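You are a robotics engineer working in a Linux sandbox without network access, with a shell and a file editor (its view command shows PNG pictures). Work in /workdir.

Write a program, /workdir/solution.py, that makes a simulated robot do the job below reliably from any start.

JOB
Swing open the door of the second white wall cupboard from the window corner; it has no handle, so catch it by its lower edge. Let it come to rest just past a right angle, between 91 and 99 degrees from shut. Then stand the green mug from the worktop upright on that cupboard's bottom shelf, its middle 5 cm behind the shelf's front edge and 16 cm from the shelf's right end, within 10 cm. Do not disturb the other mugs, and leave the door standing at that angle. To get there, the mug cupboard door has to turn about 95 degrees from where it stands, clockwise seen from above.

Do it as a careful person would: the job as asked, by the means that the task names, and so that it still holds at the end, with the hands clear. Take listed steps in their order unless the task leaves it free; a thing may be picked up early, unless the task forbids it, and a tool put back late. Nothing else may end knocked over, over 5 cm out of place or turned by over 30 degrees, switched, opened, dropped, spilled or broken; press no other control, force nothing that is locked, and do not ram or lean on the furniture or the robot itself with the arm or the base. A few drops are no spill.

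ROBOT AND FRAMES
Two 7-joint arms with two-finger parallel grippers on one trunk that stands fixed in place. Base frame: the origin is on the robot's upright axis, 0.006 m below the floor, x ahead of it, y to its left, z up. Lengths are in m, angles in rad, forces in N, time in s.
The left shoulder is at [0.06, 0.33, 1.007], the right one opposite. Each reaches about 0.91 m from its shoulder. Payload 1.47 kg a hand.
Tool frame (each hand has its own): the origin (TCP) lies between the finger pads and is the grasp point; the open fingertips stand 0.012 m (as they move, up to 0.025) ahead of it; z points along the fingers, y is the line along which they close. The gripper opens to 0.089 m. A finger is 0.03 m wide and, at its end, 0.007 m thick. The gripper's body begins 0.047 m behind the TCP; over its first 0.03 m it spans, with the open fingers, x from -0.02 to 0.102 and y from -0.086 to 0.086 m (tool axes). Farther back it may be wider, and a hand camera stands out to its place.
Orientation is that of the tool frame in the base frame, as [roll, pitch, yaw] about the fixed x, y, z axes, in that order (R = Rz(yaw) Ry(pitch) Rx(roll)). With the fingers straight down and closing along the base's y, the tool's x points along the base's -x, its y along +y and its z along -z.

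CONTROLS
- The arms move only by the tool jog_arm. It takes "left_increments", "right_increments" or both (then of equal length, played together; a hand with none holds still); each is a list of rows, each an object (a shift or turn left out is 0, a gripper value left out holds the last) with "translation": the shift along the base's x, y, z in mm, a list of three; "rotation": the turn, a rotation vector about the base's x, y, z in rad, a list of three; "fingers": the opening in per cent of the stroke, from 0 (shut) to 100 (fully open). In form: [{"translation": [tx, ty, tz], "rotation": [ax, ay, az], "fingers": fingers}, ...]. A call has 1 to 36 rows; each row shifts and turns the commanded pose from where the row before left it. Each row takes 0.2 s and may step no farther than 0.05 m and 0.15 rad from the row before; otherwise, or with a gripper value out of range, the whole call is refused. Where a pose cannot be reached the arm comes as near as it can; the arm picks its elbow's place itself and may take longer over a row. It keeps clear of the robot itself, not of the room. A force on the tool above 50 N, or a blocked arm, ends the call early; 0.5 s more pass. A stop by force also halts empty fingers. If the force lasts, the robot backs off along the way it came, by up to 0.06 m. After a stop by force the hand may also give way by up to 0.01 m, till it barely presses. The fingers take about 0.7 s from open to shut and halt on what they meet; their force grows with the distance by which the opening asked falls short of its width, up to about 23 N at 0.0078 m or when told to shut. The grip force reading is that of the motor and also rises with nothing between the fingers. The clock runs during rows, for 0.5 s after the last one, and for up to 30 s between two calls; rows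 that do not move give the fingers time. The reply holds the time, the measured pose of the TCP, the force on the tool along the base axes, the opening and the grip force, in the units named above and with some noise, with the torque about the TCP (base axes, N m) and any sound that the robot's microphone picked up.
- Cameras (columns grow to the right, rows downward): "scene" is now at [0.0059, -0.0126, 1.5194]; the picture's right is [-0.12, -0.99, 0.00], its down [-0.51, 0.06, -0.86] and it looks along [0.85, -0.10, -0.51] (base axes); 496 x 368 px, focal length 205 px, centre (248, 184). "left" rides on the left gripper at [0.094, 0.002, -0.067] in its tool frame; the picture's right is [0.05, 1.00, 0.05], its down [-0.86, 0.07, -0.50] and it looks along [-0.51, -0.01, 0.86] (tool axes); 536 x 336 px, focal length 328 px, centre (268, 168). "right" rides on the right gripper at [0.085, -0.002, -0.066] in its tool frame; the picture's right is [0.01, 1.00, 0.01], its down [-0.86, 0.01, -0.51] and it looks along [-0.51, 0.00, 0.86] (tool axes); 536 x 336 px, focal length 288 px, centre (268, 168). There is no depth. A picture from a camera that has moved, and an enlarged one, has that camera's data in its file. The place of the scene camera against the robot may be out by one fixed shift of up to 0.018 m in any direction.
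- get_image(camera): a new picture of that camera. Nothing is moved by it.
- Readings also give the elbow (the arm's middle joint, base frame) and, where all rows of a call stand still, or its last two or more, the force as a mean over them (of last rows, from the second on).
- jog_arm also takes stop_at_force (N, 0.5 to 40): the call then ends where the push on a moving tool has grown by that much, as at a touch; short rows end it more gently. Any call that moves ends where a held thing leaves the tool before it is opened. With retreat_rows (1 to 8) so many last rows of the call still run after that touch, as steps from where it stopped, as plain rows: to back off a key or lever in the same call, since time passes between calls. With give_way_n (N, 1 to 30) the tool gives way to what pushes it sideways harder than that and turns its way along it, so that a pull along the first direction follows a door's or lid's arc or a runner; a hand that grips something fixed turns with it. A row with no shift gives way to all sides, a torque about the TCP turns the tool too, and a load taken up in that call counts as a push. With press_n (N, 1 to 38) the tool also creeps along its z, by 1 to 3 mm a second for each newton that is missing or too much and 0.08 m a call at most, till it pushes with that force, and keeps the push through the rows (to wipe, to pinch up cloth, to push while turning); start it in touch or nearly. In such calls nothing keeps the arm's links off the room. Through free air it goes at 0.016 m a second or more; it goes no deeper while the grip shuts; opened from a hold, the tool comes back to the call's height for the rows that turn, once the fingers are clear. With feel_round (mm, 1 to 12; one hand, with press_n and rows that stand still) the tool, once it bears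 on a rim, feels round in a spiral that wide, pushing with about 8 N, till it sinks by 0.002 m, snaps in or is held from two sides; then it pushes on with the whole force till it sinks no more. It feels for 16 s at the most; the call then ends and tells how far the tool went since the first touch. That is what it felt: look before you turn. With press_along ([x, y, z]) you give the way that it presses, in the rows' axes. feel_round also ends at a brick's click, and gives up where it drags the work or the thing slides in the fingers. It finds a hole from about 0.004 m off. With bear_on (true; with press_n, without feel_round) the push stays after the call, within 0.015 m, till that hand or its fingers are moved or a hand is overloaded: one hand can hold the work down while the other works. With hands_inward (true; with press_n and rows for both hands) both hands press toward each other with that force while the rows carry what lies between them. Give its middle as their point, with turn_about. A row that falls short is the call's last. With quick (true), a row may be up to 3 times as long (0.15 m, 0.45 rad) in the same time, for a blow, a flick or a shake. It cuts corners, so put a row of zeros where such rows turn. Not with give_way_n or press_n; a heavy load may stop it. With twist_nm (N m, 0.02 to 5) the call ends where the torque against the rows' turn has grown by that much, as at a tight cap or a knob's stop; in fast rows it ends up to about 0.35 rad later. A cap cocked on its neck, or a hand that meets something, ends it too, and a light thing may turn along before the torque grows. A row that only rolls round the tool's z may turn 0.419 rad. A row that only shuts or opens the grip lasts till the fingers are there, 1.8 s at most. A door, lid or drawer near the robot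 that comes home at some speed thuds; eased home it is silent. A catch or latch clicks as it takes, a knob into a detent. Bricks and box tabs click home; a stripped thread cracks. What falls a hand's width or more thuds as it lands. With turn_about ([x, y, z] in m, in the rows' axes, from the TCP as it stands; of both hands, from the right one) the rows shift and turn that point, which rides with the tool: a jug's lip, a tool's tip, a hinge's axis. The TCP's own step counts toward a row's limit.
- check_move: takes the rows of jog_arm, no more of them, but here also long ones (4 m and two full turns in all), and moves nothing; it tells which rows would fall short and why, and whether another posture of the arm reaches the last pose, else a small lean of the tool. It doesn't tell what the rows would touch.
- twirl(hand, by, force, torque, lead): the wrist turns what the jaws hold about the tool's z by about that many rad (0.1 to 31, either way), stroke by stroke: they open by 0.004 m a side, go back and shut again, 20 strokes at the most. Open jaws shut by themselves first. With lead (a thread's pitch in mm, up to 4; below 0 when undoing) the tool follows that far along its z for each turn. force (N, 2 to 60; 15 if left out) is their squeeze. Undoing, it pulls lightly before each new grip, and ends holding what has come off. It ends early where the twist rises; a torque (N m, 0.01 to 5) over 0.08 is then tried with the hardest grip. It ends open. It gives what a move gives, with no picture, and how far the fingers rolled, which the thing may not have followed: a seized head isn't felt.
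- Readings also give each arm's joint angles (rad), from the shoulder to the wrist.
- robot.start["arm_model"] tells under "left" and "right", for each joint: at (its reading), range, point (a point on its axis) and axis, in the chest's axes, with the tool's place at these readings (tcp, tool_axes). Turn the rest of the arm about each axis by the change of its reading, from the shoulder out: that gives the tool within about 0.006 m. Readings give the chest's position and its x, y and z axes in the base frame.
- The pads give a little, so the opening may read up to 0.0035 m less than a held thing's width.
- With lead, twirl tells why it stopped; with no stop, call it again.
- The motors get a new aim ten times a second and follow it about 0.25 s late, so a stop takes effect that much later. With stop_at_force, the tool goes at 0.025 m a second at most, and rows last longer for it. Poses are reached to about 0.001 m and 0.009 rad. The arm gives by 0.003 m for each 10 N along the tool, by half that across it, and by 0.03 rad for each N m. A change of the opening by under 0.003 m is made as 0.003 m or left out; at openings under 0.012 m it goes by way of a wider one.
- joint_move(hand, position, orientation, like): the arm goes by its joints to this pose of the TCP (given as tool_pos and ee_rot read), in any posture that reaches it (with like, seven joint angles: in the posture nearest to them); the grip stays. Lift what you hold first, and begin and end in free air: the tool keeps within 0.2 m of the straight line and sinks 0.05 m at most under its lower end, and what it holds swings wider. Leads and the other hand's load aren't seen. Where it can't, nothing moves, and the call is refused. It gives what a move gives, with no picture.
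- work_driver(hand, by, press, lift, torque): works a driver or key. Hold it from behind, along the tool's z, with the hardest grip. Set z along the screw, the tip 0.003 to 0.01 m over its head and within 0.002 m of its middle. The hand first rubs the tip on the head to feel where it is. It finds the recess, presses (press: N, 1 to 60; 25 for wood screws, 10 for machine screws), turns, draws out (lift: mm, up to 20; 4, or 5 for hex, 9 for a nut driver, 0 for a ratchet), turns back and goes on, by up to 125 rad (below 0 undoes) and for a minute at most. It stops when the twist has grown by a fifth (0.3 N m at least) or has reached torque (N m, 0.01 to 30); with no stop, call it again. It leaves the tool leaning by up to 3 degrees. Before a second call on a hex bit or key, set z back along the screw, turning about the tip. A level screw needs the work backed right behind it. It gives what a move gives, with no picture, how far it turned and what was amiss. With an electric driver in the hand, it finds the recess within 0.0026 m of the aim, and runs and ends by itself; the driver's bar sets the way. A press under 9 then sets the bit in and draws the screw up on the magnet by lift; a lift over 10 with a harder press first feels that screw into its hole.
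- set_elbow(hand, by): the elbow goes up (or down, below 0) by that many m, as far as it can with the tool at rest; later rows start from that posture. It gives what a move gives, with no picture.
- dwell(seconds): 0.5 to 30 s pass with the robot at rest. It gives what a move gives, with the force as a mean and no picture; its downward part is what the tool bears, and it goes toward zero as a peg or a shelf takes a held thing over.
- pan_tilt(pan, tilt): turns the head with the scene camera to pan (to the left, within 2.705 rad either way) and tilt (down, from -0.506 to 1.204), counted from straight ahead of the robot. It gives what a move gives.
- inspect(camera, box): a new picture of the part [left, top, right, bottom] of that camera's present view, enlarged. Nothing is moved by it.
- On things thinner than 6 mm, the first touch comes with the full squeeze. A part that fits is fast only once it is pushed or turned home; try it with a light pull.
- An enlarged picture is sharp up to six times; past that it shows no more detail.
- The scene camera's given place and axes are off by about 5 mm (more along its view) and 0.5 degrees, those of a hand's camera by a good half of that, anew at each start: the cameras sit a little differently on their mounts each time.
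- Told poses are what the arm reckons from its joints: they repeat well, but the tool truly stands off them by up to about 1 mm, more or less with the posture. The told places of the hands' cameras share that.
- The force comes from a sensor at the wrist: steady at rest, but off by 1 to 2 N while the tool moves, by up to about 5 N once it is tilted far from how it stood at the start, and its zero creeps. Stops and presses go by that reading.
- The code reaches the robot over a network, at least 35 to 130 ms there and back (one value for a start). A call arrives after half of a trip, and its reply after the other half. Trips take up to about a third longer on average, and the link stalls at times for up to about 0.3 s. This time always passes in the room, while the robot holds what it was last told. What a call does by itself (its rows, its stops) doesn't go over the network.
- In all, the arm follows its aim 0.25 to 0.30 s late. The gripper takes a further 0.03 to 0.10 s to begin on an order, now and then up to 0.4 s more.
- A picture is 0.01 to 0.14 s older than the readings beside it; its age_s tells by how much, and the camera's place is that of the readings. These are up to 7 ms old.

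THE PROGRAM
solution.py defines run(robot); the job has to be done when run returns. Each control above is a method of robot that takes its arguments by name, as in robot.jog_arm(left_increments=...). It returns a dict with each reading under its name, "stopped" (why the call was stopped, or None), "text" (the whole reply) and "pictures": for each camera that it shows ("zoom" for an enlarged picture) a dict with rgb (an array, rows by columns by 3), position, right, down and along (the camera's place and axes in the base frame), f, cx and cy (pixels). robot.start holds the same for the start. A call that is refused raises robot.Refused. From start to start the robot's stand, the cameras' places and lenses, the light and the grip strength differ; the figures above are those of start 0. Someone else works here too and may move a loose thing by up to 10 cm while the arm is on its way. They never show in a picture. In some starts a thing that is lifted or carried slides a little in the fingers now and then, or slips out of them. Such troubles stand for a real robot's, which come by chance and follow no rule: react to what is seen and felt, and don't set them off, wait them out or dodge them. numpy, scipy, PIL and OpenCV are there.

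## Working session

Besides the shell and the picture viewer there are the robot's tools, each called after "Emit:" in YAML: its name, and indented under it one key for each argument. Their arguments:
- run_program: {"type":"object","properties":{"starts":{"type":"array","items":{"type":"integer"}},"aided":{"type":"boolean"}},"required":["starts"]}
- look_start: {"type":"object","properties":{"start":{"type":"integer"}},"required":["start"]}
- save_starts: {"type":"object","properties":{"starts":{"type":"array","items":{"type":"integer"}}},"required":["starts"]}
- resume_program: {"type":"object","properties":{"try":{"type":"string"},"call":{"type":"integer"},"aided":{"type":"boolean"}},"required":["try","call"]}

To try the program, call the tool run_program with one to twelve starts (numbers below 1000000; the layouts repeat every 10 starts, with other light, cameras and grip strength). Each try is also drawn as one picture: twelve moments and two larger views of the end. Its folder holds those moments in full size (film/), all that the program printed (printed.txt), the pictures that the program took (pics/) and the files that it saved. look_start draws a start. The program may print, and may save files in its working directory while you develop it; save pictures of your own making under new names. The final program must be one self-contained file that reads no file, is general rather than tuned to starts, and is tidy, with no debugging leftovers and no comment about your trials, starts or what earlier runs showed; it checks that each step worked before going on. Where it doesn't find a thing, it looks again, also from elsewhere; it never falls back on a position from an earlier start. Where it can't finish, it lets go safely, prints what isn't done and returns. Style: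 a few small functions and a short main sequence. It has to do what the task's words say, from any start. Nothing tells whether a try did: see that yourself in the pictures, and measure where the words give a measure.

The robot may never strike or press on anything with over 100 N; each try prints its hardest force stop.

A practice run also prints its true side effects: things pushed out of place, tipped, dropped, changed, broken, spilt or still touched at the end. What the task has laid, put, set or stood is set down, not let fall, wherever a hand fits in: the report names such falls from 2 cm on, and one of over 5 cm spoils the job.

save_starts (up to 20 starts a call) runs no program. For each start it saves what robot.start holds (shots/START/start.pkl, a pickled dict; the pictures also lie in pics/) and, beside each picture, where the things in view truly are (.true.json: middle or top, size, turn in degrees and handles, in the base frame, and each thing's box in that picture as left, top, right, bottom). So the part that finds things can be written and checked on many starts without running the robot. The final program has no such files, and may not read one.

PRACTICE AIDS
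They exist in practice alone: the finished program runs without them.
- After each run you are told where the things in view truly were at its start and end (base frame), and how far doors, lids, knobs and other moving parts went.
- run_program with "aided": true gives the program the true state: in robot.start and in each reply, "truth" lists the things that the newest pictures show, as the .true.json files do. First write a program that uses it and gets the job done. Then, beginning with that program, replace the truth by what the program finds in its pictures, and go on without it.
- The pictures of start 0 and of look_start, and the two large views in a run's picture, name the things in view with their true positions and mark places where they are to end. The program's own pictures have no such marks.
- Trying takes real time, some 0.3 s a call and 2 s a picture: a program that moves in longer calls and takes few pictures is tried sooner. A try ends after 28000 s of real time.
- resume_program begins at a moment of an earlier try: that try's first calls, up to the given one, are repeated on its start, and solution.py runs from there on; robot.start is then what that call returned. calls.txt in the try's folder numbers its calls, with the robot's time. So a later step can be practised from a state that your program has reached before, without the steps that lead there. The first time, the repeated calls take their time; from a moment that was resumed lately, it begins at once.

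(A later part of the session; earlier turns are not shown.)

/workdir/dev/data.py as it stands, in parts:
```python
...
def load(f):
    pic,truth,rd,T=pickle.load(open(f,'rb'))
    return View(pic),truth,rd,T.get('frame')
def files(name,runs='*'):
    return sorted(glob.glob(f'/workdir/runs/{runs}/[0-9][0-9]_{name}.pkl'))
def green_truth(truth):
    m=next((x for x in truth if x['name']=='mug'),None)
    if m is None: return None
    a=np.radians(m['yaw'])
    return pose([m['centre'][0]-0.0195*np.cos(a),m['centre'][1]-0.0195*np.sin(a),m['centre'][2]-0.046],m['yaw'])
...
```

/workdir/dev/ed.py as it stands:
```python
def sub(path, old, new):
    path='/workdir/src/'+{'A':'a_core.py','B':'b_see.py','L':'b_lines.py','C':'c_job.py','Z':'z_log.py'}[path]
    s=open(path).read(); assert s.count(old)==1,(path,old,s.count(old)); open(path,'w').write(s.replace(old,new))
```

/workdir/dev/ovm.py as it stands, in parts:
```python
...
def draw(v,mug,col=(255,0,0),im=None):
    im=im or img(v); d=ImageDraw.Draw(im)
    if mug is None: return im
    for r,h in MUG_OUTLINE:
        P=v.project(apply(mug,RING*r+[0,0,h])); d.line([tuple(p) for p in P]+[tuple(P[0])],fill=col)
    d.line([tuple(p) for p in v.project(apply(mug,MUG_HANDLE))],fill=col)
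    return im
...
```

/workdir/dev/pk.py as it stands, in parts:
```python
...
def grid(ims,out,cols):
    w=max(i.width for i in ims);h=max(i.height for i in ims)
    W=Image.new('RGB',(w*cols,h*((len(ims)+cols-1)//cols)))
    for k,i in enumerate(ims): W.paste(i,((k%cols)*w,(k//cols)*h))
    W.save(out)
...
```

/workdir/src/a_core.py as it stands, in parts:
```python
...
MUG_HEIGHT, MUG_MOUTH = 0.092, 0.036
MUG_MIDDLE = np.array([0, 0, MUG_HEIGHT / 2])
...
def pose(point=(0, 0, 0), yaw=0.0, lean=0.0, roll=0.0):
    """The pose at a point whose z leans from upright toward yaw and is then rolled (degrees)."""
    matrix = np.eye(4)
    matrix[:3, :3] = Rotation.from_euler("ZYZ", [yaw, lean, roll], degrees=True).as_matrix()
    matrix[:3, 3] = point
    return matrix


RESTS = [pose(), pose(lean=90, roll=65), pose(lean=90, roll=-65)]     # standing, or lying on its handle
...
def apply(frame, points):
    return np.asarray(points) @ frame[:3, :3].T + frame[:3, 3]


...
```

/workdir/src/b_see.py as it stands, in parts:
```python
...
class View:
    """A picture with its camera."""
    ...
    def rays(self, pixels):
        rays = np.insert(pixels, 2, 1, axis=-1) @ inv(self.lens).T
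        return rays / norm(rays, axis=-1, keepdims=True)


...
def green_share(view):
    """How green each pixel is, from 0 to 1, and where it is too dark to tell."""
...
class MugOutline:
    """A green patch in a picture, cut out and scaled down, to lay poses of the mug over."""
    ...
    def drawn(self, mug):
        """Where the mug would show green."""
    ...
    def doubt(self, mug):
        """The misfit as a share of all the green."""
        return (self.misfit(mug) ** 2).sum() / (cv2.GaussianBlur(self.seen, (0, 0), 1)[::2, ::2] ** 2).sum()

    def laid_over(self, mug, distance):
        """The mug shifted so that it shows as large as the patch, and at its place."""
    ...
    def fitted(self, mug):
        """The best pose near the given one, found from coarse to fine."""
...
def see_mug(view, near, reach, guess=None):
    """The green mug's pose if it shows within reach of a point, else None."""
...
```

```bash
cd /workdir && cat dev/ed.py dev/data.py dev/t_look.py dev/t_mug2.py dev/t_free.py dev/ovm.py dev/pk.py; cat old/v18/b_see.py; ls runs | tail -20
```

```text
def sub(path, old, new):
    path='/workdir/src/'+{'A':'a_core.py','B':'b_see.py','L':'b_lines.py','C':'c_job.py','Z':'z_log.py'}[path]
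    s=open(path).read(); assert s.count(old)==1,(path,old,s.count(old)); open(path,'w').write(s.replace(old,new))
import sys,glob,pickle,time,re,warnings
warnings.simplefilter('ignore')
exec(open('/workdir/src/a_core.py').read()); exec(open('/workdir/src/b_see.py').read()); exec(open('/workdir/src/b_lines.py').read())
from PIL import Image,ImageDraw
from pk import grid
np.set_printoptions(precision=3,suppress=True,linewidth=170)
def load(f):
    pic,truth,rd,T=pickle.load(open(f,'rb'))
    return View(pic),truth,rd,T.get('frame')
def files(name,runs='*'):
    return sorted(glob.glob(f'/workdir/runs/{runs}/[0-9][0-9]_{name}.pkl'))
def green_truth(truth):
    m=next((x for x in truth if x['name']=='mug'),None)
    if m is None: return None
    a=np.radians(m['yaw'])
    return pose([m['centre'][0]-0.0195*np.cos(a),m['centre'][1]-0.0195*np.sin(a),m['centre'][2]-0.046],m['yaw'])
def img(v): return Image.fromarray(v.rgb.astype('uint8'))
import sys,os
os.environ['OMP_NUM_THREADS']='1';os.environ['OPENBLAS_NUM_THREADS']='1'
exec(open('data.py').read()); cv2.setNumThreads(1)
_b=MugOutline.best
def best(s,*a):
    m=_b(s,*a); best.d=s.doubt(m); return m
MugOutline.best=best
fs=sorted(glob.glob('../runs/01[78]*/04_right.pkl')+glob.glob('../runs/036*/04_right.pkl'))+['../runs/018_start68/%s_right.pkl'%n for n in ('09','19')]+['../runs/018_start80/09_right.pkl']+['../runs/036_start80/%02d_right.pkl'%n for n in (5,6,7,18,24,34)]+['../runs/018_start69/%02d_right.pkl'%n for n in (9,10,11,12)]+['../runs/036_start69/06_right.pkl']
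for f in fs:
    v,_,rd,F=load(f); best.d=9; m=see_mug(v,apply(F,[-0.12,-0.5,-0.38]),0.3)
    L=None if m is None else inv(F)@m
    print(f[8:],'%.3f'%best.d,None if m is None else (L[:3,3],L[:3,0].round(2),L[:3,2].round(2)))
import sys,os
os.environ['OMP_NUM_THREADS']='1';os.environ['OPENBLAS_NUM_THREADS']='1'
exec(open('data.py').read()); cv2.setNumThreads(1)
for f in sys.argv[1:]: exec(open(f).read())
rng=np.random.default_rng(1)
def glare(pic,M):
    v=View(pic); rgb=v.rgb.copy(); e=apply(inv(M),v.eye); a=np.arctan2(e[1],e[0])+rng.uniform(-0.9,0.9); w=rng.uniform(0.2,0.55); h=rng.uniform(0.05,0.09)
    P=[(0.0355*np.cos(a+s*w),0.0355*np.sin(a+s*w),0) for s in (-1,-.5,0,.5,1)]+[(0.038*np.cos(a+s*w/3),0.038*np.sin(a+s*w/3),h) for s in (1,-1)]
    m=np.zeros(rgb.shape[:2],np.float32); cv2.fillPoly(m,[np.clip(v.project(apply(M,np.array(P))),-3000,3000).astype(np.int32)],1)
    m=cv2.GaussianBlur(m,(0,0),0.0015*v.focal/norm(e))[...,None]
    p=dict(pic); p['rgb']=rgb*(1-m)+m*np.median(rgb[rgb.min(-1)>np.median(rgb.min(-1))],axis=0)*rng.uniform(0.9,1.3); return View(p)
cases={}
for name in ('hover','near','round','carry2','after'):
    for f in files(name,'014*')+files(name,'013*'):
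        pic,t,rd,T=pickle.load(open(f,'rb')); ms=[x for x in t if x['name']=='mug']
        tool=np.array(rd['right_tool_pos']); ms=[x for x in ms if norm(x['centre']-tool)<0.25 and x['tilt']<3]
        if not ms or rd['right_width']<0.05: continue
        M=green_truth([min(ms,key=lambda x:norm(x['centre']-tool))])
        cases.setdefault(name,[]).append((View(pic),M))
        if name in('hover','near'): cases.setdefault(name+'+glare',[]).append((glare(pic,M),M))
v,_,rd,F=load('../runs/018_start68/10_right.pkl')
L=np.eye(4); L[:3,3]=[-0.102,-0.598,-0.385]; x=np.array([0.67,0.55,-0.5]); z=np.array([0.64,-0.77,0.03]); L[:3,:3]=Rotation.from_matrix(np.c_[x,np.cross(z,x),z]).as_matrix()
cases['68']=[(load('../runs/018_start68/%02d_right.pkl'%n)[0],F@L) for n in (11,13,16,18,21)]
for name,cs in cases.items():
    E=[];miss=0;t0=time.time()
    for v,M in cs:
        m=see_mug(v,apply(M,MUG_MIDDLE)+[0.02,0.02,0],0.15,M@pose(rng.normal(size=3)*0.003,rng.normal()*5))
        if m is None: miss+=1; continue
        g=[0,0,0.065]; d=apply(m,g)-apply(M,g); fw=apply(M,g)-v.eye; fw-=M[:3,2]*(fw@M[:3,2]); fw/=norm(fw); sd=np.cross(M[:3,2],fw); rel=inv(M)@m
        E.append([1000*d@fw,1000*d@sd,1000*d@M[:3,2],*np.degrees([m[:3,2]@fw,m[:3,2]@sd,np.arctan2(rel[1,0],rel[0,0])])])
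    E=np.array(E); print('%-12s n%2d miss%d'%(name,len(cs),miss),'med',np.median(E,0).round(1),'sd',E.std(0).round(1),'max',abs(E).max(0).round(0),'%.1fs'%((time.time()-t0)/len(cs)))
from data import *
ims=[]
for f in sorted(glob.glob('../runs/01[78]*/04_right.pkl'))+['../runs/018_start68/09_right.pkl','../runs/018_start80/09_right.pkl']:
    v,_,rd,F=load(f); fr=see_free_worktop(v,F); im=img(v); d=ImageDraw.Draw(im)
    for p in v.project(apply(F,CELLS[fr==0])): d.ellipse([p[0]-1,p[1]-1,p[0]+1,p[1]+1],fill=(255,0,0))
    m=Image.fromarray((np.clip(fr[::-1,::-1]*5,0,1)**0.5*255).astype('uint8')).resize((190,164)).convert('RGB')
    e=ImageDraw.Draw(m)
    for (x,y),r in (((-0.01,-0.277),0.08),((-0.12,-0.557),0.04)):
        c=(-y*200,(0.32-x)*200); e.ellipse([c[0]-200*r,c[1]-200*r,c[0]+200*r,c[1]+200*r],outline=(0,255,0))
    im.paste(m,(346,172)); ims.append(im.resize((402,252)))
grid(ims,'/tmp/a.png',4)
# the slid mug
v,_,rd,F=load('../runs/019_start69/01_right.pkl')
hold=pose((0,0,0.065),-55,112,180)@pose((0,0,-0.002))
for n in range(1,8):
    v,_,rd,F=load('../runs/019_start69/%02d_right.pkl'%n); T=pose(rd['right_tool_pos']); T[:3,:3]=Rotation.from_euler('xyz',rd['right_ee_rot']).as_matrix()
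    g=T@inv(hold); m=see_mug(v,apply(g,MUG_MIDDLE),0.08,g); print(n,None if m is None else offset(hold,inv(m)@T))
from data import *
def draw(v,mug,col=(255,0,0),im=None):
    im=im or img(v); d=ImageDraw.Draw(im)
    if mug is None: return im
    for r,h in MUG_OUTLINE:
        P=v.project(apply(mug,RING*r+[0,0,h])); d.line([tuple(p) for p in P]+[tuple(P[0])],fill=col)
    d.line([tuple(p) for p in v.project(apply(mug,MUG_HANDLE))],fill=col)
    return im
if __name__=='__main__':
    ims=[]
    v,_,rd,F=load('../runs/018_start68/10_right.pkl')
    ref=see_mug(v,apply(F,[-0.07,-0.63,-0.385]),0.1)
    for n in (9,10,11,18,21,22):
        v,_,rd,F=load('../runs/018_start68/%02d_right.pkl'%n)
        m=see_mug(v,apply(ref,MUG_MIDDLE),0.15,ref)
        ims.append(draw(v,ref,(0,0,255),draw(v,m)))
        s,dk=green_share(v); ims.append(Image.fromarray(np.dstack([dk*255,s*255,s*0]).astype('uint8')))
    grid(ims,'/tmp/a.png',4)
import sys,pickle,glob,numpy as np
from PIL import Image,ImageDraw
def sheet(files,out,cols=3,scale=1.0):
    ims=[]
    for f in files:
        im=Image.fromarray(np.asarray(pickle.load(open(f,'rb'))[0]['rgb']).astype('uint8'))
        im=im.resize((int(im.width*scale),int(im.height*scale)),Image.LANCZOS)
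        ImageDraw.Draw(im).text((3,3),f[-32:],fill=(255,0,0)); ims.append(im)
    grid(ims,out,cols)
def grid(ims,out,cols):
    w=max(i.width for i in ims);h=max(i.height for i in ims)
    W=Image.new('RGB',(w*cols,h*((len(ims)+cols-1)//cols)))
    for k,i in enumerate(ims): W.paste(i,((k%cols)*w,(k//cols)*h))
    W.save(out)
if __name__=='__main__': sheet(sys.argv[4:],sys.argv[1],int(sys.argv[2]),float(sys.argv[3]))


# ---------------------------------------------------------------- seeing

class View:
    """A picture with its camera."""

    def __init__(self, picture):
        self.rgb = np.asarray(picture["rgb"], np.float32)
        self.light = np.log(cv2.GaussianBlur(self.rgb.mean(-1), (0, 0), 0.6) + 10)
        self.eye, self.focal = np.array(picture["position"]), picture["f"]
        axes = Rotation.from_matrix([picture["right"], picture["down"], picture["along"]]).as_matrix()
        self.lens = np.array([[self.focal, 0, picture["cx"] - 0.5], [0, self.focal, picture["cy"] - 0.5], [0, 0, 1]]) @ axes

    def project(self, points):
        seen = (points - self.eye) @ self.lens.T
        return seen[..., :2] / np.maximum(seen[..., 2:], 1e-3)

    def rays(self, pixels):
        rays = np.insert(pixels, 2, 1, axis=-1) @ inv(self.lens).T
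        return rays / norm(rays, axis=-1, keepdims=True)


def green_share(view):
    """How green each pixel is, from 0 to 1, with the light's colour taken out; and where it is too dark to tell."""
    rgb = cv2.GaussianBlur(view.rgb, (0, 0), 0.8)
    white = np.median(rgb[rgb.min(-1) > np.median(rgb.min(-1))], axis=0)
    red, green, blue = np.moveaxis(rgb / white, -1, 0)
    excess = ((green - np.maximum(red, blue)) / (green + 0.15)).astype(np.float32)
    share = np.clip(2 * excess / np.maximum(cv2.dilate(excess, np.ones((5, 5))), 0.12) - 0.5, 0, 1)
    dark = cv2.dilate((green < 0.13).astype(np.uint8), np.ones((3, 3))) > 0
    return share * ~dark, dark


class MugOutline:
    """A green patch in a picture, cut out and scaled down, to lay poses of the mug over."""

    def __init__(self, view, share, dark, box):
        self.view, self.scale = view, 80 / max(box[2:4])
        self.corner, self.size = box[:2] - 20 / self.scale, (box[2:4] * self.scale).astype(int) + 40
        cut = self.scale * np.column_stack([np.eye(2), -self.corner])
        self.known = cv2.warpAffine(1 - dark.astype(np.float32), cut, self.size) > 0.99
        self.seen = cv2.warpAffine(share, cut, self.size) * self.known

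    def drawn(self, mug):
        """Where the mug would show green."""
        def pixels(points):
            places = (self.view.project(apply(mug, points)) - self.corner) * self.scale
            return np.clip(16 * (3 * places + 1), -1e5, 1e5).astype(np.int32)

        eye, canvas = apply(inv(mug), self.view.eye), np.zeros(3 * self.size[::-1], np.uint8)
        thickness = int(min(0.03 * self.scale * self.view.focal / norm(eye), 200)) + 1
        cv2.polylines(canvas, [pixels(MUG_HANDLE)], False, 255, thickness, shift=4)
        body = np.vstack([RING * radius + [0, 0, height] for radius, height in MUG_OUTLINE])
        cv2.fillConvexPoly(canvas, cv2.convexHull(pixels(body)), 255, shift=4)
        if eye[2] > MUG_HEIGHT:
            cv2.fillConvexPoly(canvas, pixels(RING * MUG_MOUTH + [0, 0, MUG_HEIGHT]), 0, shift=4)
        return cv2.resize(canvas, self.size, interpolation=cv2.INTER_AREA) * self.known / np.float32(255)

    def misfit(self, mug, blur=1):
        return cv2.GaussianBlur(self.drawn(mug) - self.seen, (0, 0), blur)[::2, ::2].ravel()

    def doubt(self, mug):
        """The misfit as a share of all the green."""
        return (self.misfit(mug) ** 2).sum() / (cv2.GaussianBlur(self.seen, (0, 0), 1)[::2, ::2] ** 2).sum()

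    def laid_over(self, mug, distance):
        """The mug shifted so that it shows as large as the patch, and at its place."""
        def middle(image):
            moments = cv2.moments(image)
            return np.array([moments["m10"], moments["m01"]]) / (moments["m00"] + 1) / self.scale

        pixel = self.corner + middle(self.seen)
        for _ in range(4):
            mug = shifted(mug, self.view.eye + distance * self.view.rays(pixel) - apply(mug, MUG_MIDDLE))
            drawn = self.drawn(mug)
            pixel = pixel + middle(self.seen) - middle(drawn)
            distance *= np.sqrt((drawn.sum() + 1) / self.seen.sum())
        return mug

    def fitted(self, mug):
        """The best pose near the given one, found from coarse to fine."""
        def moved(change):
            turn = pose(change[:3] / 1000)
            turn[:3, :3] = Rotation.from_rotvec(change[3:] / 50).as_matrix()
            return mug @ pose(MUG_MIDDLE) @ turn @ pose(-MUG_MIDDLE)

        def misfit(change, blur):
            return self.misfit(moved(change), blur)

        def slopes(change, blur):
            return np.transpose([misfit(change + step, blur) - misfit(change - step, blur) for step in np.eye(6)]) / 2

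        for blur in (5, 1):
            mug = moved(least_squares(misfit, np.zeros(6), slopes, x_scale=3, ftol=3e-3, max_nfev=15, args=[blur]).x)
        return mug


def see_mug(view, near, reach, guess=None):
    """The green mug's pose if it shows within reach of a point, else None. A guess is preferred where it fits."""
    share, dark = green_share(view)
    _, _, boxes, middles = cv2.connectedComponentsWithStats(cv2.dilate((share > 0.5).astype(np.uint8), np.ones((5, 5))))
    distance = norm(near - view.eye)
    close = norm(np.cross(view.rays(middles[1:]), near - view.eye), axis=1) < reach + MUG_HEIGHT / 2
    large = boxes[1:, 4] > 0.03 * (MUG_HEIGHT * view.focal / distance) ** 2
    for box in sorted(boxes[1:][close & large], key=lambda box: -box[4])[:3]:
        outline = MugOutline(view, share, dark, box)
        starts = (outline.laid_over(pose(yaw=yaw) @ rest, distance) for yaw, rest in product(range(0, 360, 15), RESTS))
        mugs = [outline.fitted(start) for start in sorted(starts, key=outline.doubt)[:6]]
        doubts = [outline.doubt(mug) for mug in mugs]
        for start in [] if guess is None else [guess, outline.laid_over(guess, distance)]:
            mugs.append(outline.fitted(start))
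            doubts.append(outline.doubt(mugs[-1]) / 2)
        mug = mugs[np.argmin(doubts)]
        if outline.doubt(mug) < 0.25 and norm(apply(mug, MUG_MIDDLE) - near) < reach:
            return mug
    return None
022_start10
023_start10
024_start10
025_start10
026_start10
027_start10
028_start10
029_start10
030_start10
031_start10
032_start70
033_start10
034_start10
035_start80
036_start10
036_start13
036_start25
036_start68
036_start69
036_start80
```

```bash
cd /workdir/dev && cat > t_a.py <<'E'
from ovm import *
ims=[]
for f in ['018_start64/04','036_start80/07','018_start69/11','036_start80/05','036_start80/06','036_start80/18']:
    v,_,rd,F=load('../runs/%s_right.pkl'%f)
    m=see_mug(v,apply(F,[-0.12,-0.5,-0.38]),0.3)
    ims.append(draw(v,m))
    s,dk=green_share(v); ims.append(Image.fromarray(np.dstack([dk*255,s*255,s*0]).astype('uint8')))
grid([i.resize((402,252)) for i in ims],'/tmp/a.png',4)
E
python t_a.py
```

```text
(no output)
```

View /tmp/a.png

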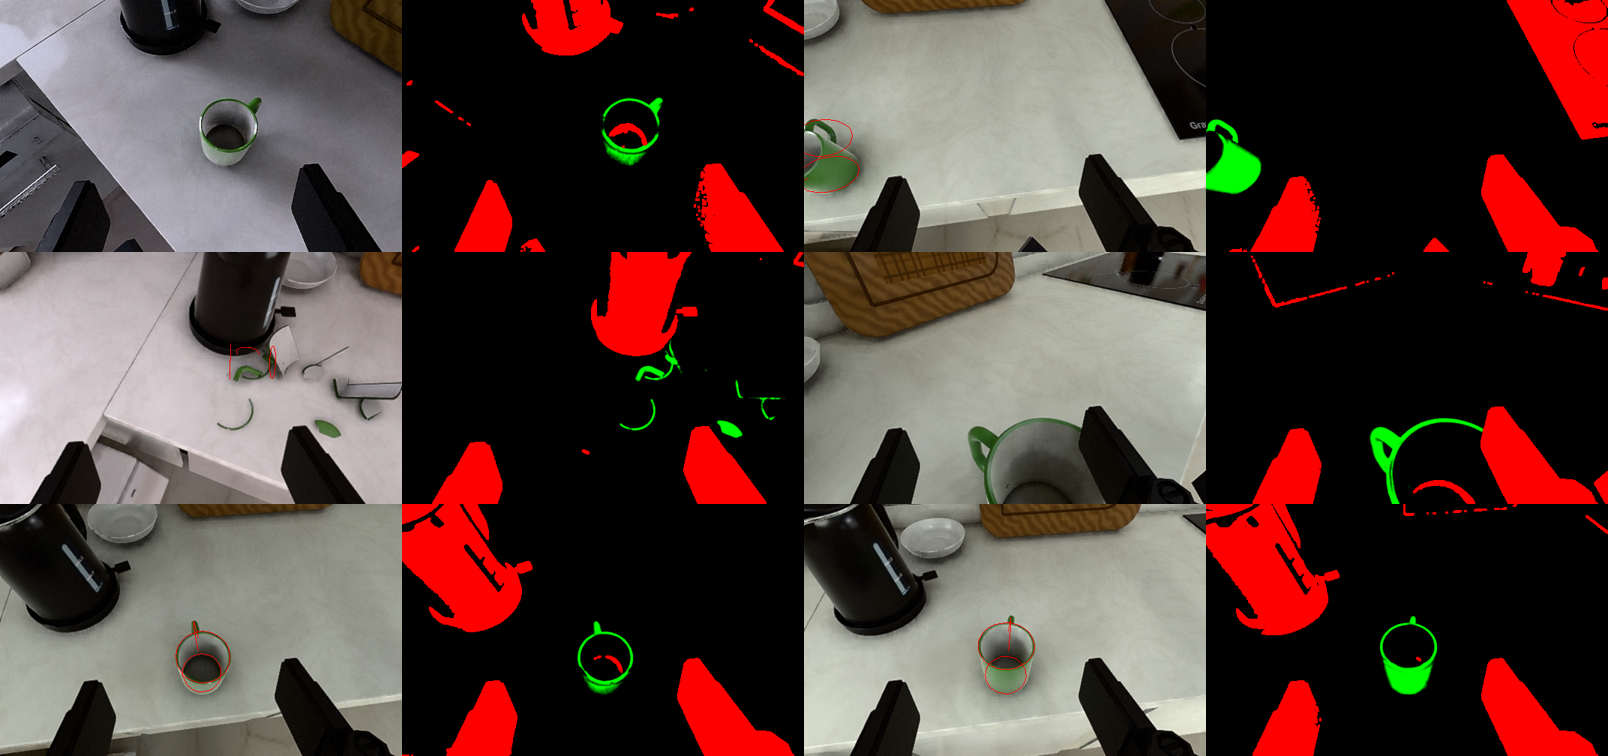

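```bash
cd /workdir/dev && python - <<'E'
from ed import sub
sub('B','''        starts = (self.laid_over(pose(yaw=yaw) @ rest, distance) for yaw, rest in product(range(0, 360, 15), RESTS))
        free = min(map(self.fitted, sorted(starts, key=self.doubt)[:6]), key=self.doubt)
''','''        starts = [sorted((self.laid_over(pose(yaw=yaw) @ rest, distance) for yaw in range(0, 360, 15)), key=self.doubt)[:2]
                  for rest in RESTS]
        free = min(map(self.fitted, np.concatenate(starts)), key=self.doubt)
''')
E
time python t_look.py
```

```text
017_start10/04_right.pkl 0.014 (array([-0.126, -0.552, -0.424]), array([ 1.  , -0.06, -0.02]), array([0.02, 0.01, 1.  ]))
017_start13/04_right.pkl 0.074 (array([-0.125, -0.549, -0.425]), array([ 1.  , -0.01, -0.02]), array([ 0.02, -0.02,  1.  ]))
017_start25/04_right.pkl 0.017 (array([-0.121, -0.554, -0.422]), array([ 1.  , -0.03, -0.02]), array([ 0.02, -0.02,  1.  ]))
017_start60/04_right.pkl 0.053 (array([-0.115, -0.559, -0.427]), array([ 1.  ,  0.  , -0.01]), array([0.01, 0.  , 1.  ]))
017_start61/04_right.pkl 0.026 (array([-0.121, -0.554, -0.425]), array([ 1.  , -0.02, -0.02]), array([ 0.02, -0.02,  1.  ]))
017_start62/04_right.pkl 0.024 (array([-0.122, -0.554, -0.421]), array([ 1.  , -0.01, -0.01]), array([ 0.01, -0.01,  1.  ]))
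018_start10/04_right.pkl 0.059 (array([-0.123, -0.552, -0.426]), array([ 1.  , -0.09,  0.  ]), array([0.  , 0.02, 1.  ]))
018_start13/04_right.pkl 0.079 (array([-0.124, -0.549, -0.425]), array([ 1.  , -0.02, -0.01]), array([ 0.01, -0.02,  1.  ]))
018_start61/04_right.pkl 0.025 (array([-0.122, -0.555, -0.426]), array([ 1.  , -0.02, -0.02]), array([ 0.02, -0.02,  1.  ]))
018_start63/04_right.pkl 0.036 (array([-0.122, -0.557, -0.421]), array([ 1.  ,  0.01, -0.01]), array([0.01, 0.  , 1.  ]))
018_start64/04_right.pkl 0.526 None
018_start65/04_right.pkl 0.018 (array([-0.121, -0.556, -0.421]), array([ 1.  , -0.02, -0.03]), array([ 0.03, -0.02,  1.  ]))
018_start66/04_right.pkl 0.029 (array([-0.109, -0.565, -0.427]), array([1., 0., 0.]), array([-0.,  0.,  1.]))
018_start67/04_right.pkl 0.042 (array([-0.115, -0.561, -0.44 ]), array([ 1.  ,  0.  , -0.02]), array([ 0.02, -0.02,  1.  ]))
018_start68/04_right.pkl 0.037 (array([-0.119, -0.557, -0.421]), array([ 0.99,  0.11, -0.  ]), array([ 0.01, -0.02,  1.  ]))
018_start69/04_right.pkl 0.019 (array([-0.121, -0.557, -0.429]), array([ 1.  , -0.02, -0.03]), array([ 0.03, -0.02,  1.  ]))
018_start70/04_right.pkl 0.046 (array([-0.113, -0.561, -0.423]), array([1., 0., 0.]), array([-0., -0.,  1.]))
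018_start80/04_right.pkl 0.077 (array([-0.117, -0.554, -0.43 ]), array([ 1.  ,  0.01, -0.  ]), array([ 0.  , -0.01,  1.  ]))
036_start10/04_right.pkl 0.041 (array([-0.125, -0.554, -0.423]), array([ 1.  , -0.08, -0.01]), array([0.01, 0.02, 1.  ]))
036_start13/04_right.pkl 0.053 (array([-0.125, -0.552, -0.426]), array([ 1.  ,  0.  , -0.02]), array([0.02, 0.  , 1.  ]))
036_start25/04_right.pkl 0.010 (array([-0.121, -0.552, -0.421]), array([ 1.  , -0.02, -0.02]), array([ 0.02, -0.02,  1.  ]))
036_start68/04_right.pkl 0.020 (array([-0.12 , -0.558, -0.421]), array([ 0.99,  0.1 , -0.01]), array([ 0.01, -0.01,  1.  ]))
036_start69/04_right.pkl 0.020 (array([-0.12 , -0.557, -0.427]), array([ 1.  ,  0.1 , -0.02]), array([0.02, 0.  , 1.  ]))
036_start80/04_right.pkl 0.053 (array([-0.12 , -0.556, -0.424]), array([ 1.  , -0.08, -0.01]), array([0.01, 0.01, 1.  ]))
018_start68/09_right.pkl 0.010 (array([-0.1  , -0.6  , -0.382]), array([ 0.62,  0.59, -0.52]), array([ 0.67, -0.74, -0.04]))
018_start68/19_right.pkl 0.009 (array([-0.097, -0.599, -0.389]), array([ 0.65,  0.58, -0.49]), array([ 0.65, -0.76, -0.02]))
018_start80/09_right.pkl 0.009 (array([-0.067, -0.565, -0.391]), array([ 0.22,  0.81, -0.54]), array([ 0.97, -0.25,  0.01]))
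036_start80/05_right.pkl 0.337 None
036_start80/06_right.pkl 0.140 (array([-0.207, -0.517, -0.428]), array([0.98, 0.19, 0.04]), array([-0.03, -0.02,  1.  ]))
036_start80/07_right.pkl 0.050 (array([-0.237, -0.553, -0.362]), array([-0.55,  0.81, -0.19]), array([ 0.82,  0.49, -0.29]))
036_start80/18_right.pkl 0.020 (array([-0.211, -0.517, -0.425]), array([ 0.94, -0.33, -0.02]), array([ 0.02, -0.01,  1.  ]))
036_start80/24_right.pkl 0.028 (array([-0.221, -0.513, -0.426]), array([ 0.92, -0.39, -0.02]), array([ 0.02, -0.01,  1.  ]))
036_start80/34_right.pkl 0.022 (array([-0.223, -0.514, -0.427]), array([ 0.41, -0.91, -0.02]), array([ 0.02, -0.01,  1.  ]))
018_start69/09_right.pkl 0.769 None
018_start69/10_right.pkl 9.000 None
018_start69/11_right.pkl 0.202 (array([-0.051, -0.394, -0.467]), array([ 0.84,  0.17, -0.51]), array([-0.28,  0.95, -0.15]))
018_start69/12_right.pkl 0.303 None
036_start69/06_right.pkl 0.012 (array([-0.122, -0.463, -0.424]), array([ 1.  , -0.03,  0.02]), array([-0.02, -0.02,  1.  ]))
real	0m16.009s
user	0m15.932s
sys	0m0.068s
```

```bash
cd /workdir/dev && cat > t_a.py <<'E'
from ovm import *
ims=[]
_b=MugOutline.best
def show(s,m):
    return Image.fromarray((np.dstack([s.drawn(m),s.seen,1-s.known])*255).astype('uint8')).resize((200,200))
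def best(s,distance,guess):
    st=sorted((s.laid_over(pose(yaw=yaw), distance) for yaw in range(0, 360, 15)), key=s.doubt)
    for m in st[:3]:
        f=s.fitted(m); print(s.doubt(m),s.doubt(f),(inv(F)@m)[:3,3],(inv(F)@m)[:3,0]); ims.extend([show(s,m),show(s,f)])
    return _b(s,distance,guess)
MugOutline.best=best
for f in ['018_start64/04','036_start80/07','036_start80/06']:
    v,_,rd,F=load('../runs/%s_right.pkl'%f)
    m=see_mug(v,apply(F,[-0.12,-0.5,-0.38]),0.3)
grid(ims,'/tmp/a.png',6)
E
python t_a.py
```

```text
0.59129816 0.438744 [-0.059 -0.533 -0.634] [-0.555 -0.832  0.   ]
0.5989034 0.40898097 [-0.057 -0.531 -0.638] [-0.751 -0.66   0.   ]
0.6086094 0.48552424 [-0.061 -0.534 -0.629] [-0.896 -0.443  0.   ]
1.0520601 0.6331682 [ 0.001 -0.465 -0.658] [ 0.832 -0.555  0.   ]
1.1036341 1.0823994 [ 0.023 -0.489 -0.66 ] [-0.443  0.896  0.   ]
1.1092469 1.0971507 [ 0.027 -0.487 -0.67 ] [-0.832  0.555  0.   ]
0.22208863 0.09718273 [-0.205 -0.524 -0.422] [0.767 0.641 0.   ]
0.22208863 0.1188628 [-0.205 -0.524 -0.422] [0.344 0.939 0.   ]
0.22208863 0.099448964 [-0.205 -0.524 -0.422] [-0.172  0.985  0.   ]
0.28654262 0.13950504 [-0.207 -0.519 -0.44 ] [0.985 0.172 0.   ]
0.33136314 0.20099264 [-0.207 -0.518 -0.431] [ 0.818 -0.575  0.   ]
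0.40864506 0.11293014 [-0.207 -0.518 -0.428] [0.907 0.421 0.   ]
```

View /tmp/a.png

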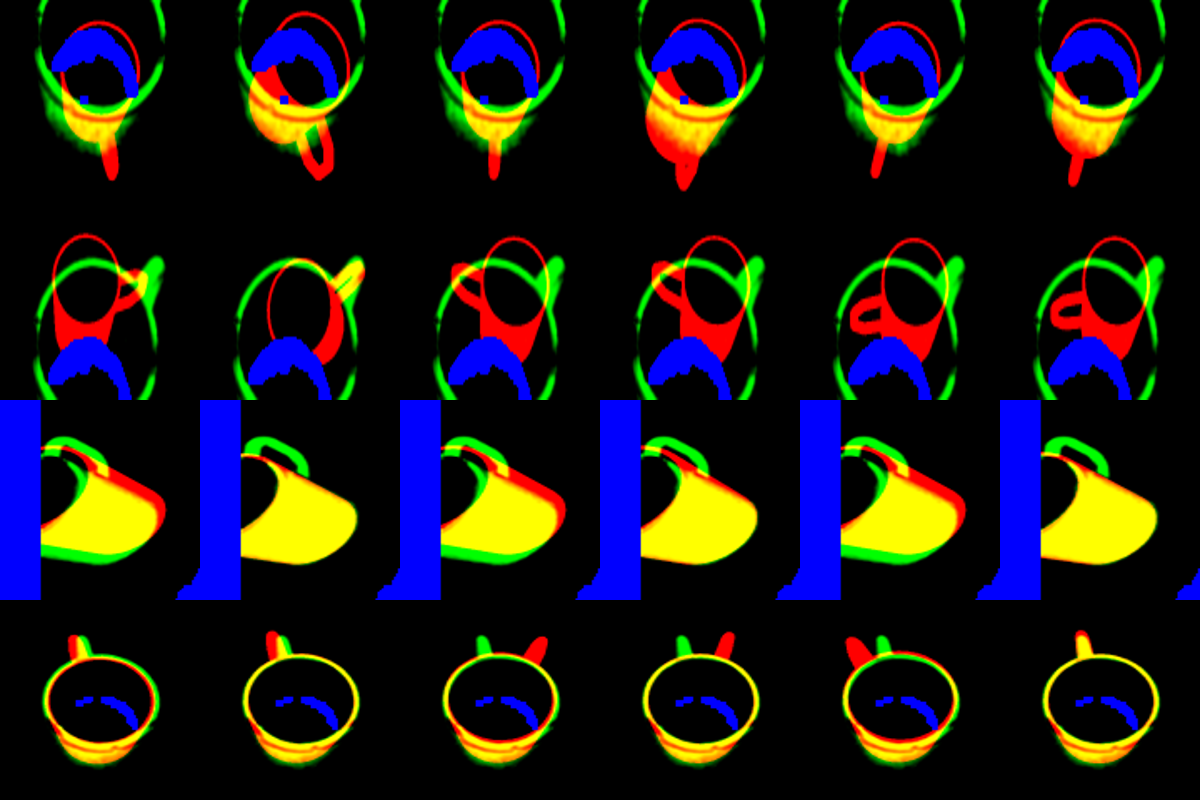

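```bash
cd /workdir/dev && python - <<'E'
from ed import sub
sub('B','''cv2.dilate(np.uint8(share > 0.5), np.ones((5, 5))))
    distance = norm(near - view.eye)
    close = norm(np.cross(view.rays(middles[1:]), near - view.eye), axis=1) < reach + MUG_HEIGHT / 2
    large = boxes[1:, 2:4].max(1) > 0.5 * MUG_HEIGHT * view.focal / (distance + reach / 2)
    for box in sorted(boxes[1:][close & large], key=lambda box: -box[4])[:3]:
''','''cv2.dilate(np.uint8(share > 0.5), np.ones((15, 15))))
    boxes, distance = boxes[1:] + (7, 7, -14, -14, 0), norm(near - view.eye)
    close = norm(np.cross(view.rays(middles[1:]), near - view.eye), axis=1) < reach + MUG_HEIGHT / 2
    large = boxes[:, 2:4].max(1) > 0.5 * MUG_HEIGHT * view.focal / (distance + reach / 2)
    for box in sorted(boxes[close & large], key=lambda box: -box[4])[:3]:
''')
sub('B','(self.size.sum() - 80 - 8 * self.scale)','(self.size.sum() - 80)')
sub('C','mug = see_mug(view, spot[:3, 3], 0.3)','mug = see_mug(view, spot[:3, 3], 0.2)')
E
sed -i 's/-0.38\]),0.3)/-0.38]),0.2)/' t_look.py
(python t_look.py > /tmp/l.txt &  python t_mug2.py; wait); cut -c1-130 /tmp/l.txt; python t_free.py
```

```text
hover        n23 miss0 med [-1.3 -0.6 -1.6  0.7  0.2 -1.1] sd [4.1 4.6 2.9 0.2 0.4 1. ] max [12. 19.  7.  1.  1.  5.] 0.5s
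hover+glare  n23 miss0 med [-1.3 -0.6 -1.1  0.8  0.2 -0.7] sd [4.2 4.6 2.9 0.3 0.6 1.4] max [12. 19.  7.  1.  2.  4.] 0.5s
near         n20 miss0 med [-0.3 -0.1 -1.4  0.2  0.1 -0.5] sd [3.4 1.9 3.1 0.5 0.5 1.6] max [6. 4. 7. 1. 1. 5.] 0.5s
near+glare   n20 miss0 med [-0.2 -0.1 -1.7  0.1  0.1 -0.7] sd [3.5 1.9 3.1 0.6 0.7 1.9] max [6. 4. 7. 2. 2. 6.] 0.5s
round        n17 miss0 med [-0.2  0.1 -0.5  0.9  0.  -0.5] sd [3.  1.9 2.8 0.5 0.6 0.5] max [6. 4. 6. 2. 1. 2.] 0.5s
carry2       n14 miss0 med [ 0.4 -0.4 -1.6  1.5 -0.3 -1.3] sd [2.5 1.7 2.9 0.6 0.6 0.5] max [5. 4. 6. 2. 1. 2.] 0.5s
after        n16 miss2 med [ 0.7 -0.3 -1.   0.   0.  -1.3] sd [2.7 2.3 2.7 0.3 0.4 3.9] max [ 5.  4.  6.  1.  1. 10.] 0.5s
68           n 5 miss0 med [-2.8 -0.5 -0.3 -1.1  0.2 -2.7] sd [0.2 0.3 0.2 0.2 0.1 4.1] max [ 3.  1.  1.  1.  0. 12.] 0.5s
017_start10/04_right.pkl 0.011 (array([-0.124, -0.552, -0.427]), array([ 1.  ,  0.02, -0.02]), array([0.02, 0.01, 1.  ]))
017_start13/04_right.pkl 0.074 (array([-0.125, -0.549, -0.424]), array([ 1.  , -0.01, -0.02]), array([ 0.02, -0.02,  1.  ]))
017_start25/04_right.pkl 0.015 (array([-0.121, -0.554, -0.422]), array([ 1.  , -0.03, -0.02]), array([ 0.02, -0.02,  1.  ]))
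017_start60/04_right.pkl 0.057 (array([-0.116, -0.559, -0.427]), array([ 1.  ,  0.  , -0.01]), array([ 0.01, -0.  ,  1.  ]))
017_start61/04_right.pkl 0.028 (array([-0.121, -0.555, -0.426]), array([ 1.  , -0.02, -0.02]), array([ 0.02, -0.02,  1.  ]))
017_start62/04_right.pkl 0.024 (array([-0.123, -0.554, -0.421]), array([ 1.  , -0.01, -0.01]), array([ 0.01, -0.01,  1.  ]))
018_start10/04_right.pkl 0.061 (array([-0.123, -0.552, -0.426]), array([ 1.  , -0.09, -0.  ]), array([0.  , 0.02, 1.  ]))
018_start13/04_right.pkl 0.079 (array([-0.125, -0.549, -0.425]), array([ 1.  , -0.02, -0.01]), array([ 0.01, -0.03,  1.  ]))
018_start61/04_right.pkl 0.028 (array([-0.122, -0.555, -0.426]), array([ 1.  , -0.02, -0.02]), array([ 0.02, -0.02,  1.  ]))
018_start63/04_right.pkl 0.039 (array([-0.123, -0.557, -0.421]), array([ 1.  ,  0.01, -0.01]), array([0.01, 0.  , 1.  ]))
018_start64/04_right.pkl 0.164 (array([-0.107, -0.556, -0.434]), array([1.  , 0.01, 0.02]), array([-0.02, -0.02,  1.  ]))
018_start65/04_right.pkl 0.042 (array([-0.121, -0.555, -0.419]), array([ 1.  ,  0.1 , -0.01]), array([ 0.02, -0.02,  1.  ]))
018_start66/04_right.pkl 0.033 (array([-0.11 , -0.565, -0.427]), array([1.  , 0.01, 0.  ]), array([-0.,  0.,  1.]))
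018_start67/04_right.pkl 0.034 (array([-0.116, -0.559, -0.436]), array([ 1.  ,  0.  , -0.02]), array([ 0.02, -0.01,  1.  ]))
018_start68/04_right.pkl 0.039 (array([-0.119, -0.557, -0.42 ]), array([ 0.99,  0.1 , -0.  ]), array([ 0.  , -0.02,  1.  ]))
018_start69/04_right.pkl 0.022 (array([-0.121, -0.556, -0.428]), array([ 1.  , -0.02, -0.03]), array([ 0.03, -0.01,  1.  ]))
018_start70/04_right.pkl 0.044 (array([-0.113, -0.561, -0.423]), array([1.  , 0.01, 0.  ]), array([-0.,  0.,  1.]))
018_start80/04_right.pkl 0.083 (array([-0.118, -0.554, -0.43 ]), array([ 1.  ,  0.01, -0.01]), array([ 0.01, -0.01,  1.  ]))
036_start10/04_right.pkl 0.036 (array([-0.126, -0.554, -0.423]), array([ 1.  , -0.08, -0.01]), array([0.01, 0.02, 1.  ]))
036_start13/04_right.pkl 0.053 (array([-0.125, -0.552, -0.426]), array([ 1.  ,  0.  , -0.02]), array([0.02, 0.  , 1.  ]))
036_start25/04_right.pkl 0.023 (array([-0.121, -0.552, -0.42 ]), array([ 1.  ,  0.07, -0.01]), array([ 0.01, -0.02,  1.  ]))
036_start68/04_right.pkl 0.022 (array([-0.12 , -0.558, -0.42 ]), array([ 1.  ,  0.08, -0.  ]), array([ 0.  , -0.01,  1.  ]))
036_start69/04_right.pkl 0.020 (array([-0.12 , -0.557, -0.426]), array([ 1.  ,  0.08, -0.02]), array([ 0.02, -0.  ,  1.  ]))
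036_start80/04_right.pkl 0.051 (array([-0.119, -0.555, -0.427]), array([ 1.  , -0.08, -0.01]), array([0.01, 0.01, 1.  ]))
018_start68/09_right.pkl 0.010 (array([-0.101, -0.6  , -0.381]), array([ 0.62,  0.59, -0.52]), array([ 0.67, -0.74, -0.05]))
018_start68/19_right.pkl 0.010 (array([-0.097, -0.599, -0.389]), array([ 0.65,  0.57, -0.49]), array([ 0.65, -0.76, -0.01]))
018_start80/09_right.pkl 0.010 (array([-0.068, -0.564, -0.388]), array([ 0.21,  0.82, -0.53]), array([ 0.97, -0.26, -0.03]))
036_start80/05_right.pkl 0.364 None
036_start80/06_right.pkl 0.140 (array([-0.207, -0.517, -0.429]), array([0.98, 0.18, 0.03]), array([-0.03, -0.02,  1.  ]))
036_start80/07_right.pkl 0.051 (array([-0.236, -0.548, -0.37 ]), array([-0.5 ,  0.58, -0.64]), array([ 0.85,  0.47, -0.23]))
036_start80/18_right.pkl 0.023 (array([-0.211, -0.517, -0.426]), array([ 0.94, -0.33, -0.02]), array([ 0.02, -0.01,  1.  ]))
036_start80/24_right.pkl 0.015 (array([-0.221, -0.513, -0.426]), array([ 0.96, -0.29, -0.02]), array([ 0.02, -0.01,  1.  ]))
036_start80/34_right.pkl 0.020 (array([-0.223, -0.515, -0.427]), array([ 0.41, -0.91, -0.02]), array([ 0.02, -0.01,  1.  ]))
018_start69/09_right.pkl 0.043 None
018_start69/10_right.pkl 9.000 None
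018_start69/11_right.pkl 0.039 None
018_start69/12_right.pkl 0.811 None
036_start69/06_right.pkl 0.141 (array([-0.104, -0.461, -0.43 ]), array([ 0.91, -0.38,  0.15]), array([-0.18, -0.06,  0.98]))
1 (array([ 0.002, -0.002, -0.003]), array([-0.045, -0.014,  0.021]))
2 (array([ 0.001, -0.001,  0.038]), array([-0.048, -0.073,  0.101]))
3 (array([ 0.002, -0.002,  0.043]), array([-0.041, -0.044,  0.087]))
4 (array([ 0.002, -0.002,  0.042]), array([-0.039, -0.047,  0.089]))
5 (array([ 0.002, -0.002,  0.042]), array([-0.043, -0.045,  0.086]))
6 (array([ 0.003, -0.002,  0.042]), array([-0.045, -0.044,  0.084]))
7 (array([ 0.002, -0.002,  0.041]), array([-0.038, -0.049,  0.086]))
```

```bash
cd /workdir/dev && cat > t_a.py <<'E'
from ovm import *
ims=[]
_b=MugOutline.best
def show(s,m):
    return Image.fromarray((np.dstack([s.drawn(m),s.seen,1-s.known])*255).astype('uint8')).resize((200,200))
def best(s,distance,guess):
    st=sorted((s.laid_over(pose(yaw=yaw), distance) for yaw in range(0, 360, 15)), key=s.doubt)
    for m in st[:3]:
        f=s.fitted(m); print(s.doubt(m),s.doubt(f),m[:3,3],m[:3,0]); ims.extend([show(s,m),show(s,f)])
    return _b(s,distance,guess)
v,_,rd,F=load('../runs/036_start69/06_right.pkl')
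MugOutline.best=best
m=see_mug(v,apply(F,[-0.12,-0.5,-0.38]),0.2)
MugOutline.best=_b
for f in files('after','014*')+files('after','013*'):
    pic,t,rd,T=pickle.load(open(f,'rb')); ms=[x for x in t if x['name']=='mug']
    tool=np.array(rd['right_tool_pos']); ms=[x for x in ms if norm(x['centre']-tool)<0.25 and x['tilt']<3]
    if not ms or rd['right_width']<0.05: continue
    M=green_truth([min(ms,key=lambda x:norm(x['centre']-tool))]); v=View(pic)
    m=see_mug(v,apply(M,MUG_MIDDLE)+[0.02,0.02,0],0.15,M)
    if m is None: print(f); ims.append(draw(v,M).resize((200,200)))
grid(ims,'/tmp/a.png',6)
E
python t_a.py
```

```text
0.9686718 0.14107037 [ 0.14  -0.703  0.859] [-0.259 -0.966  0.   ]
0.97953147 0.508207 [ 0.138 -0.702  0.859] [ 0.259 -0.966  0.   ]
0.9845663 0.01329832 [ 0.137 -0.703  0.855] [ 0.5   -0.866  0.   ]
/workdir/runs/014_start10/15_after.pkl
/workdir/runs/014_start25/15_after.pkl
```

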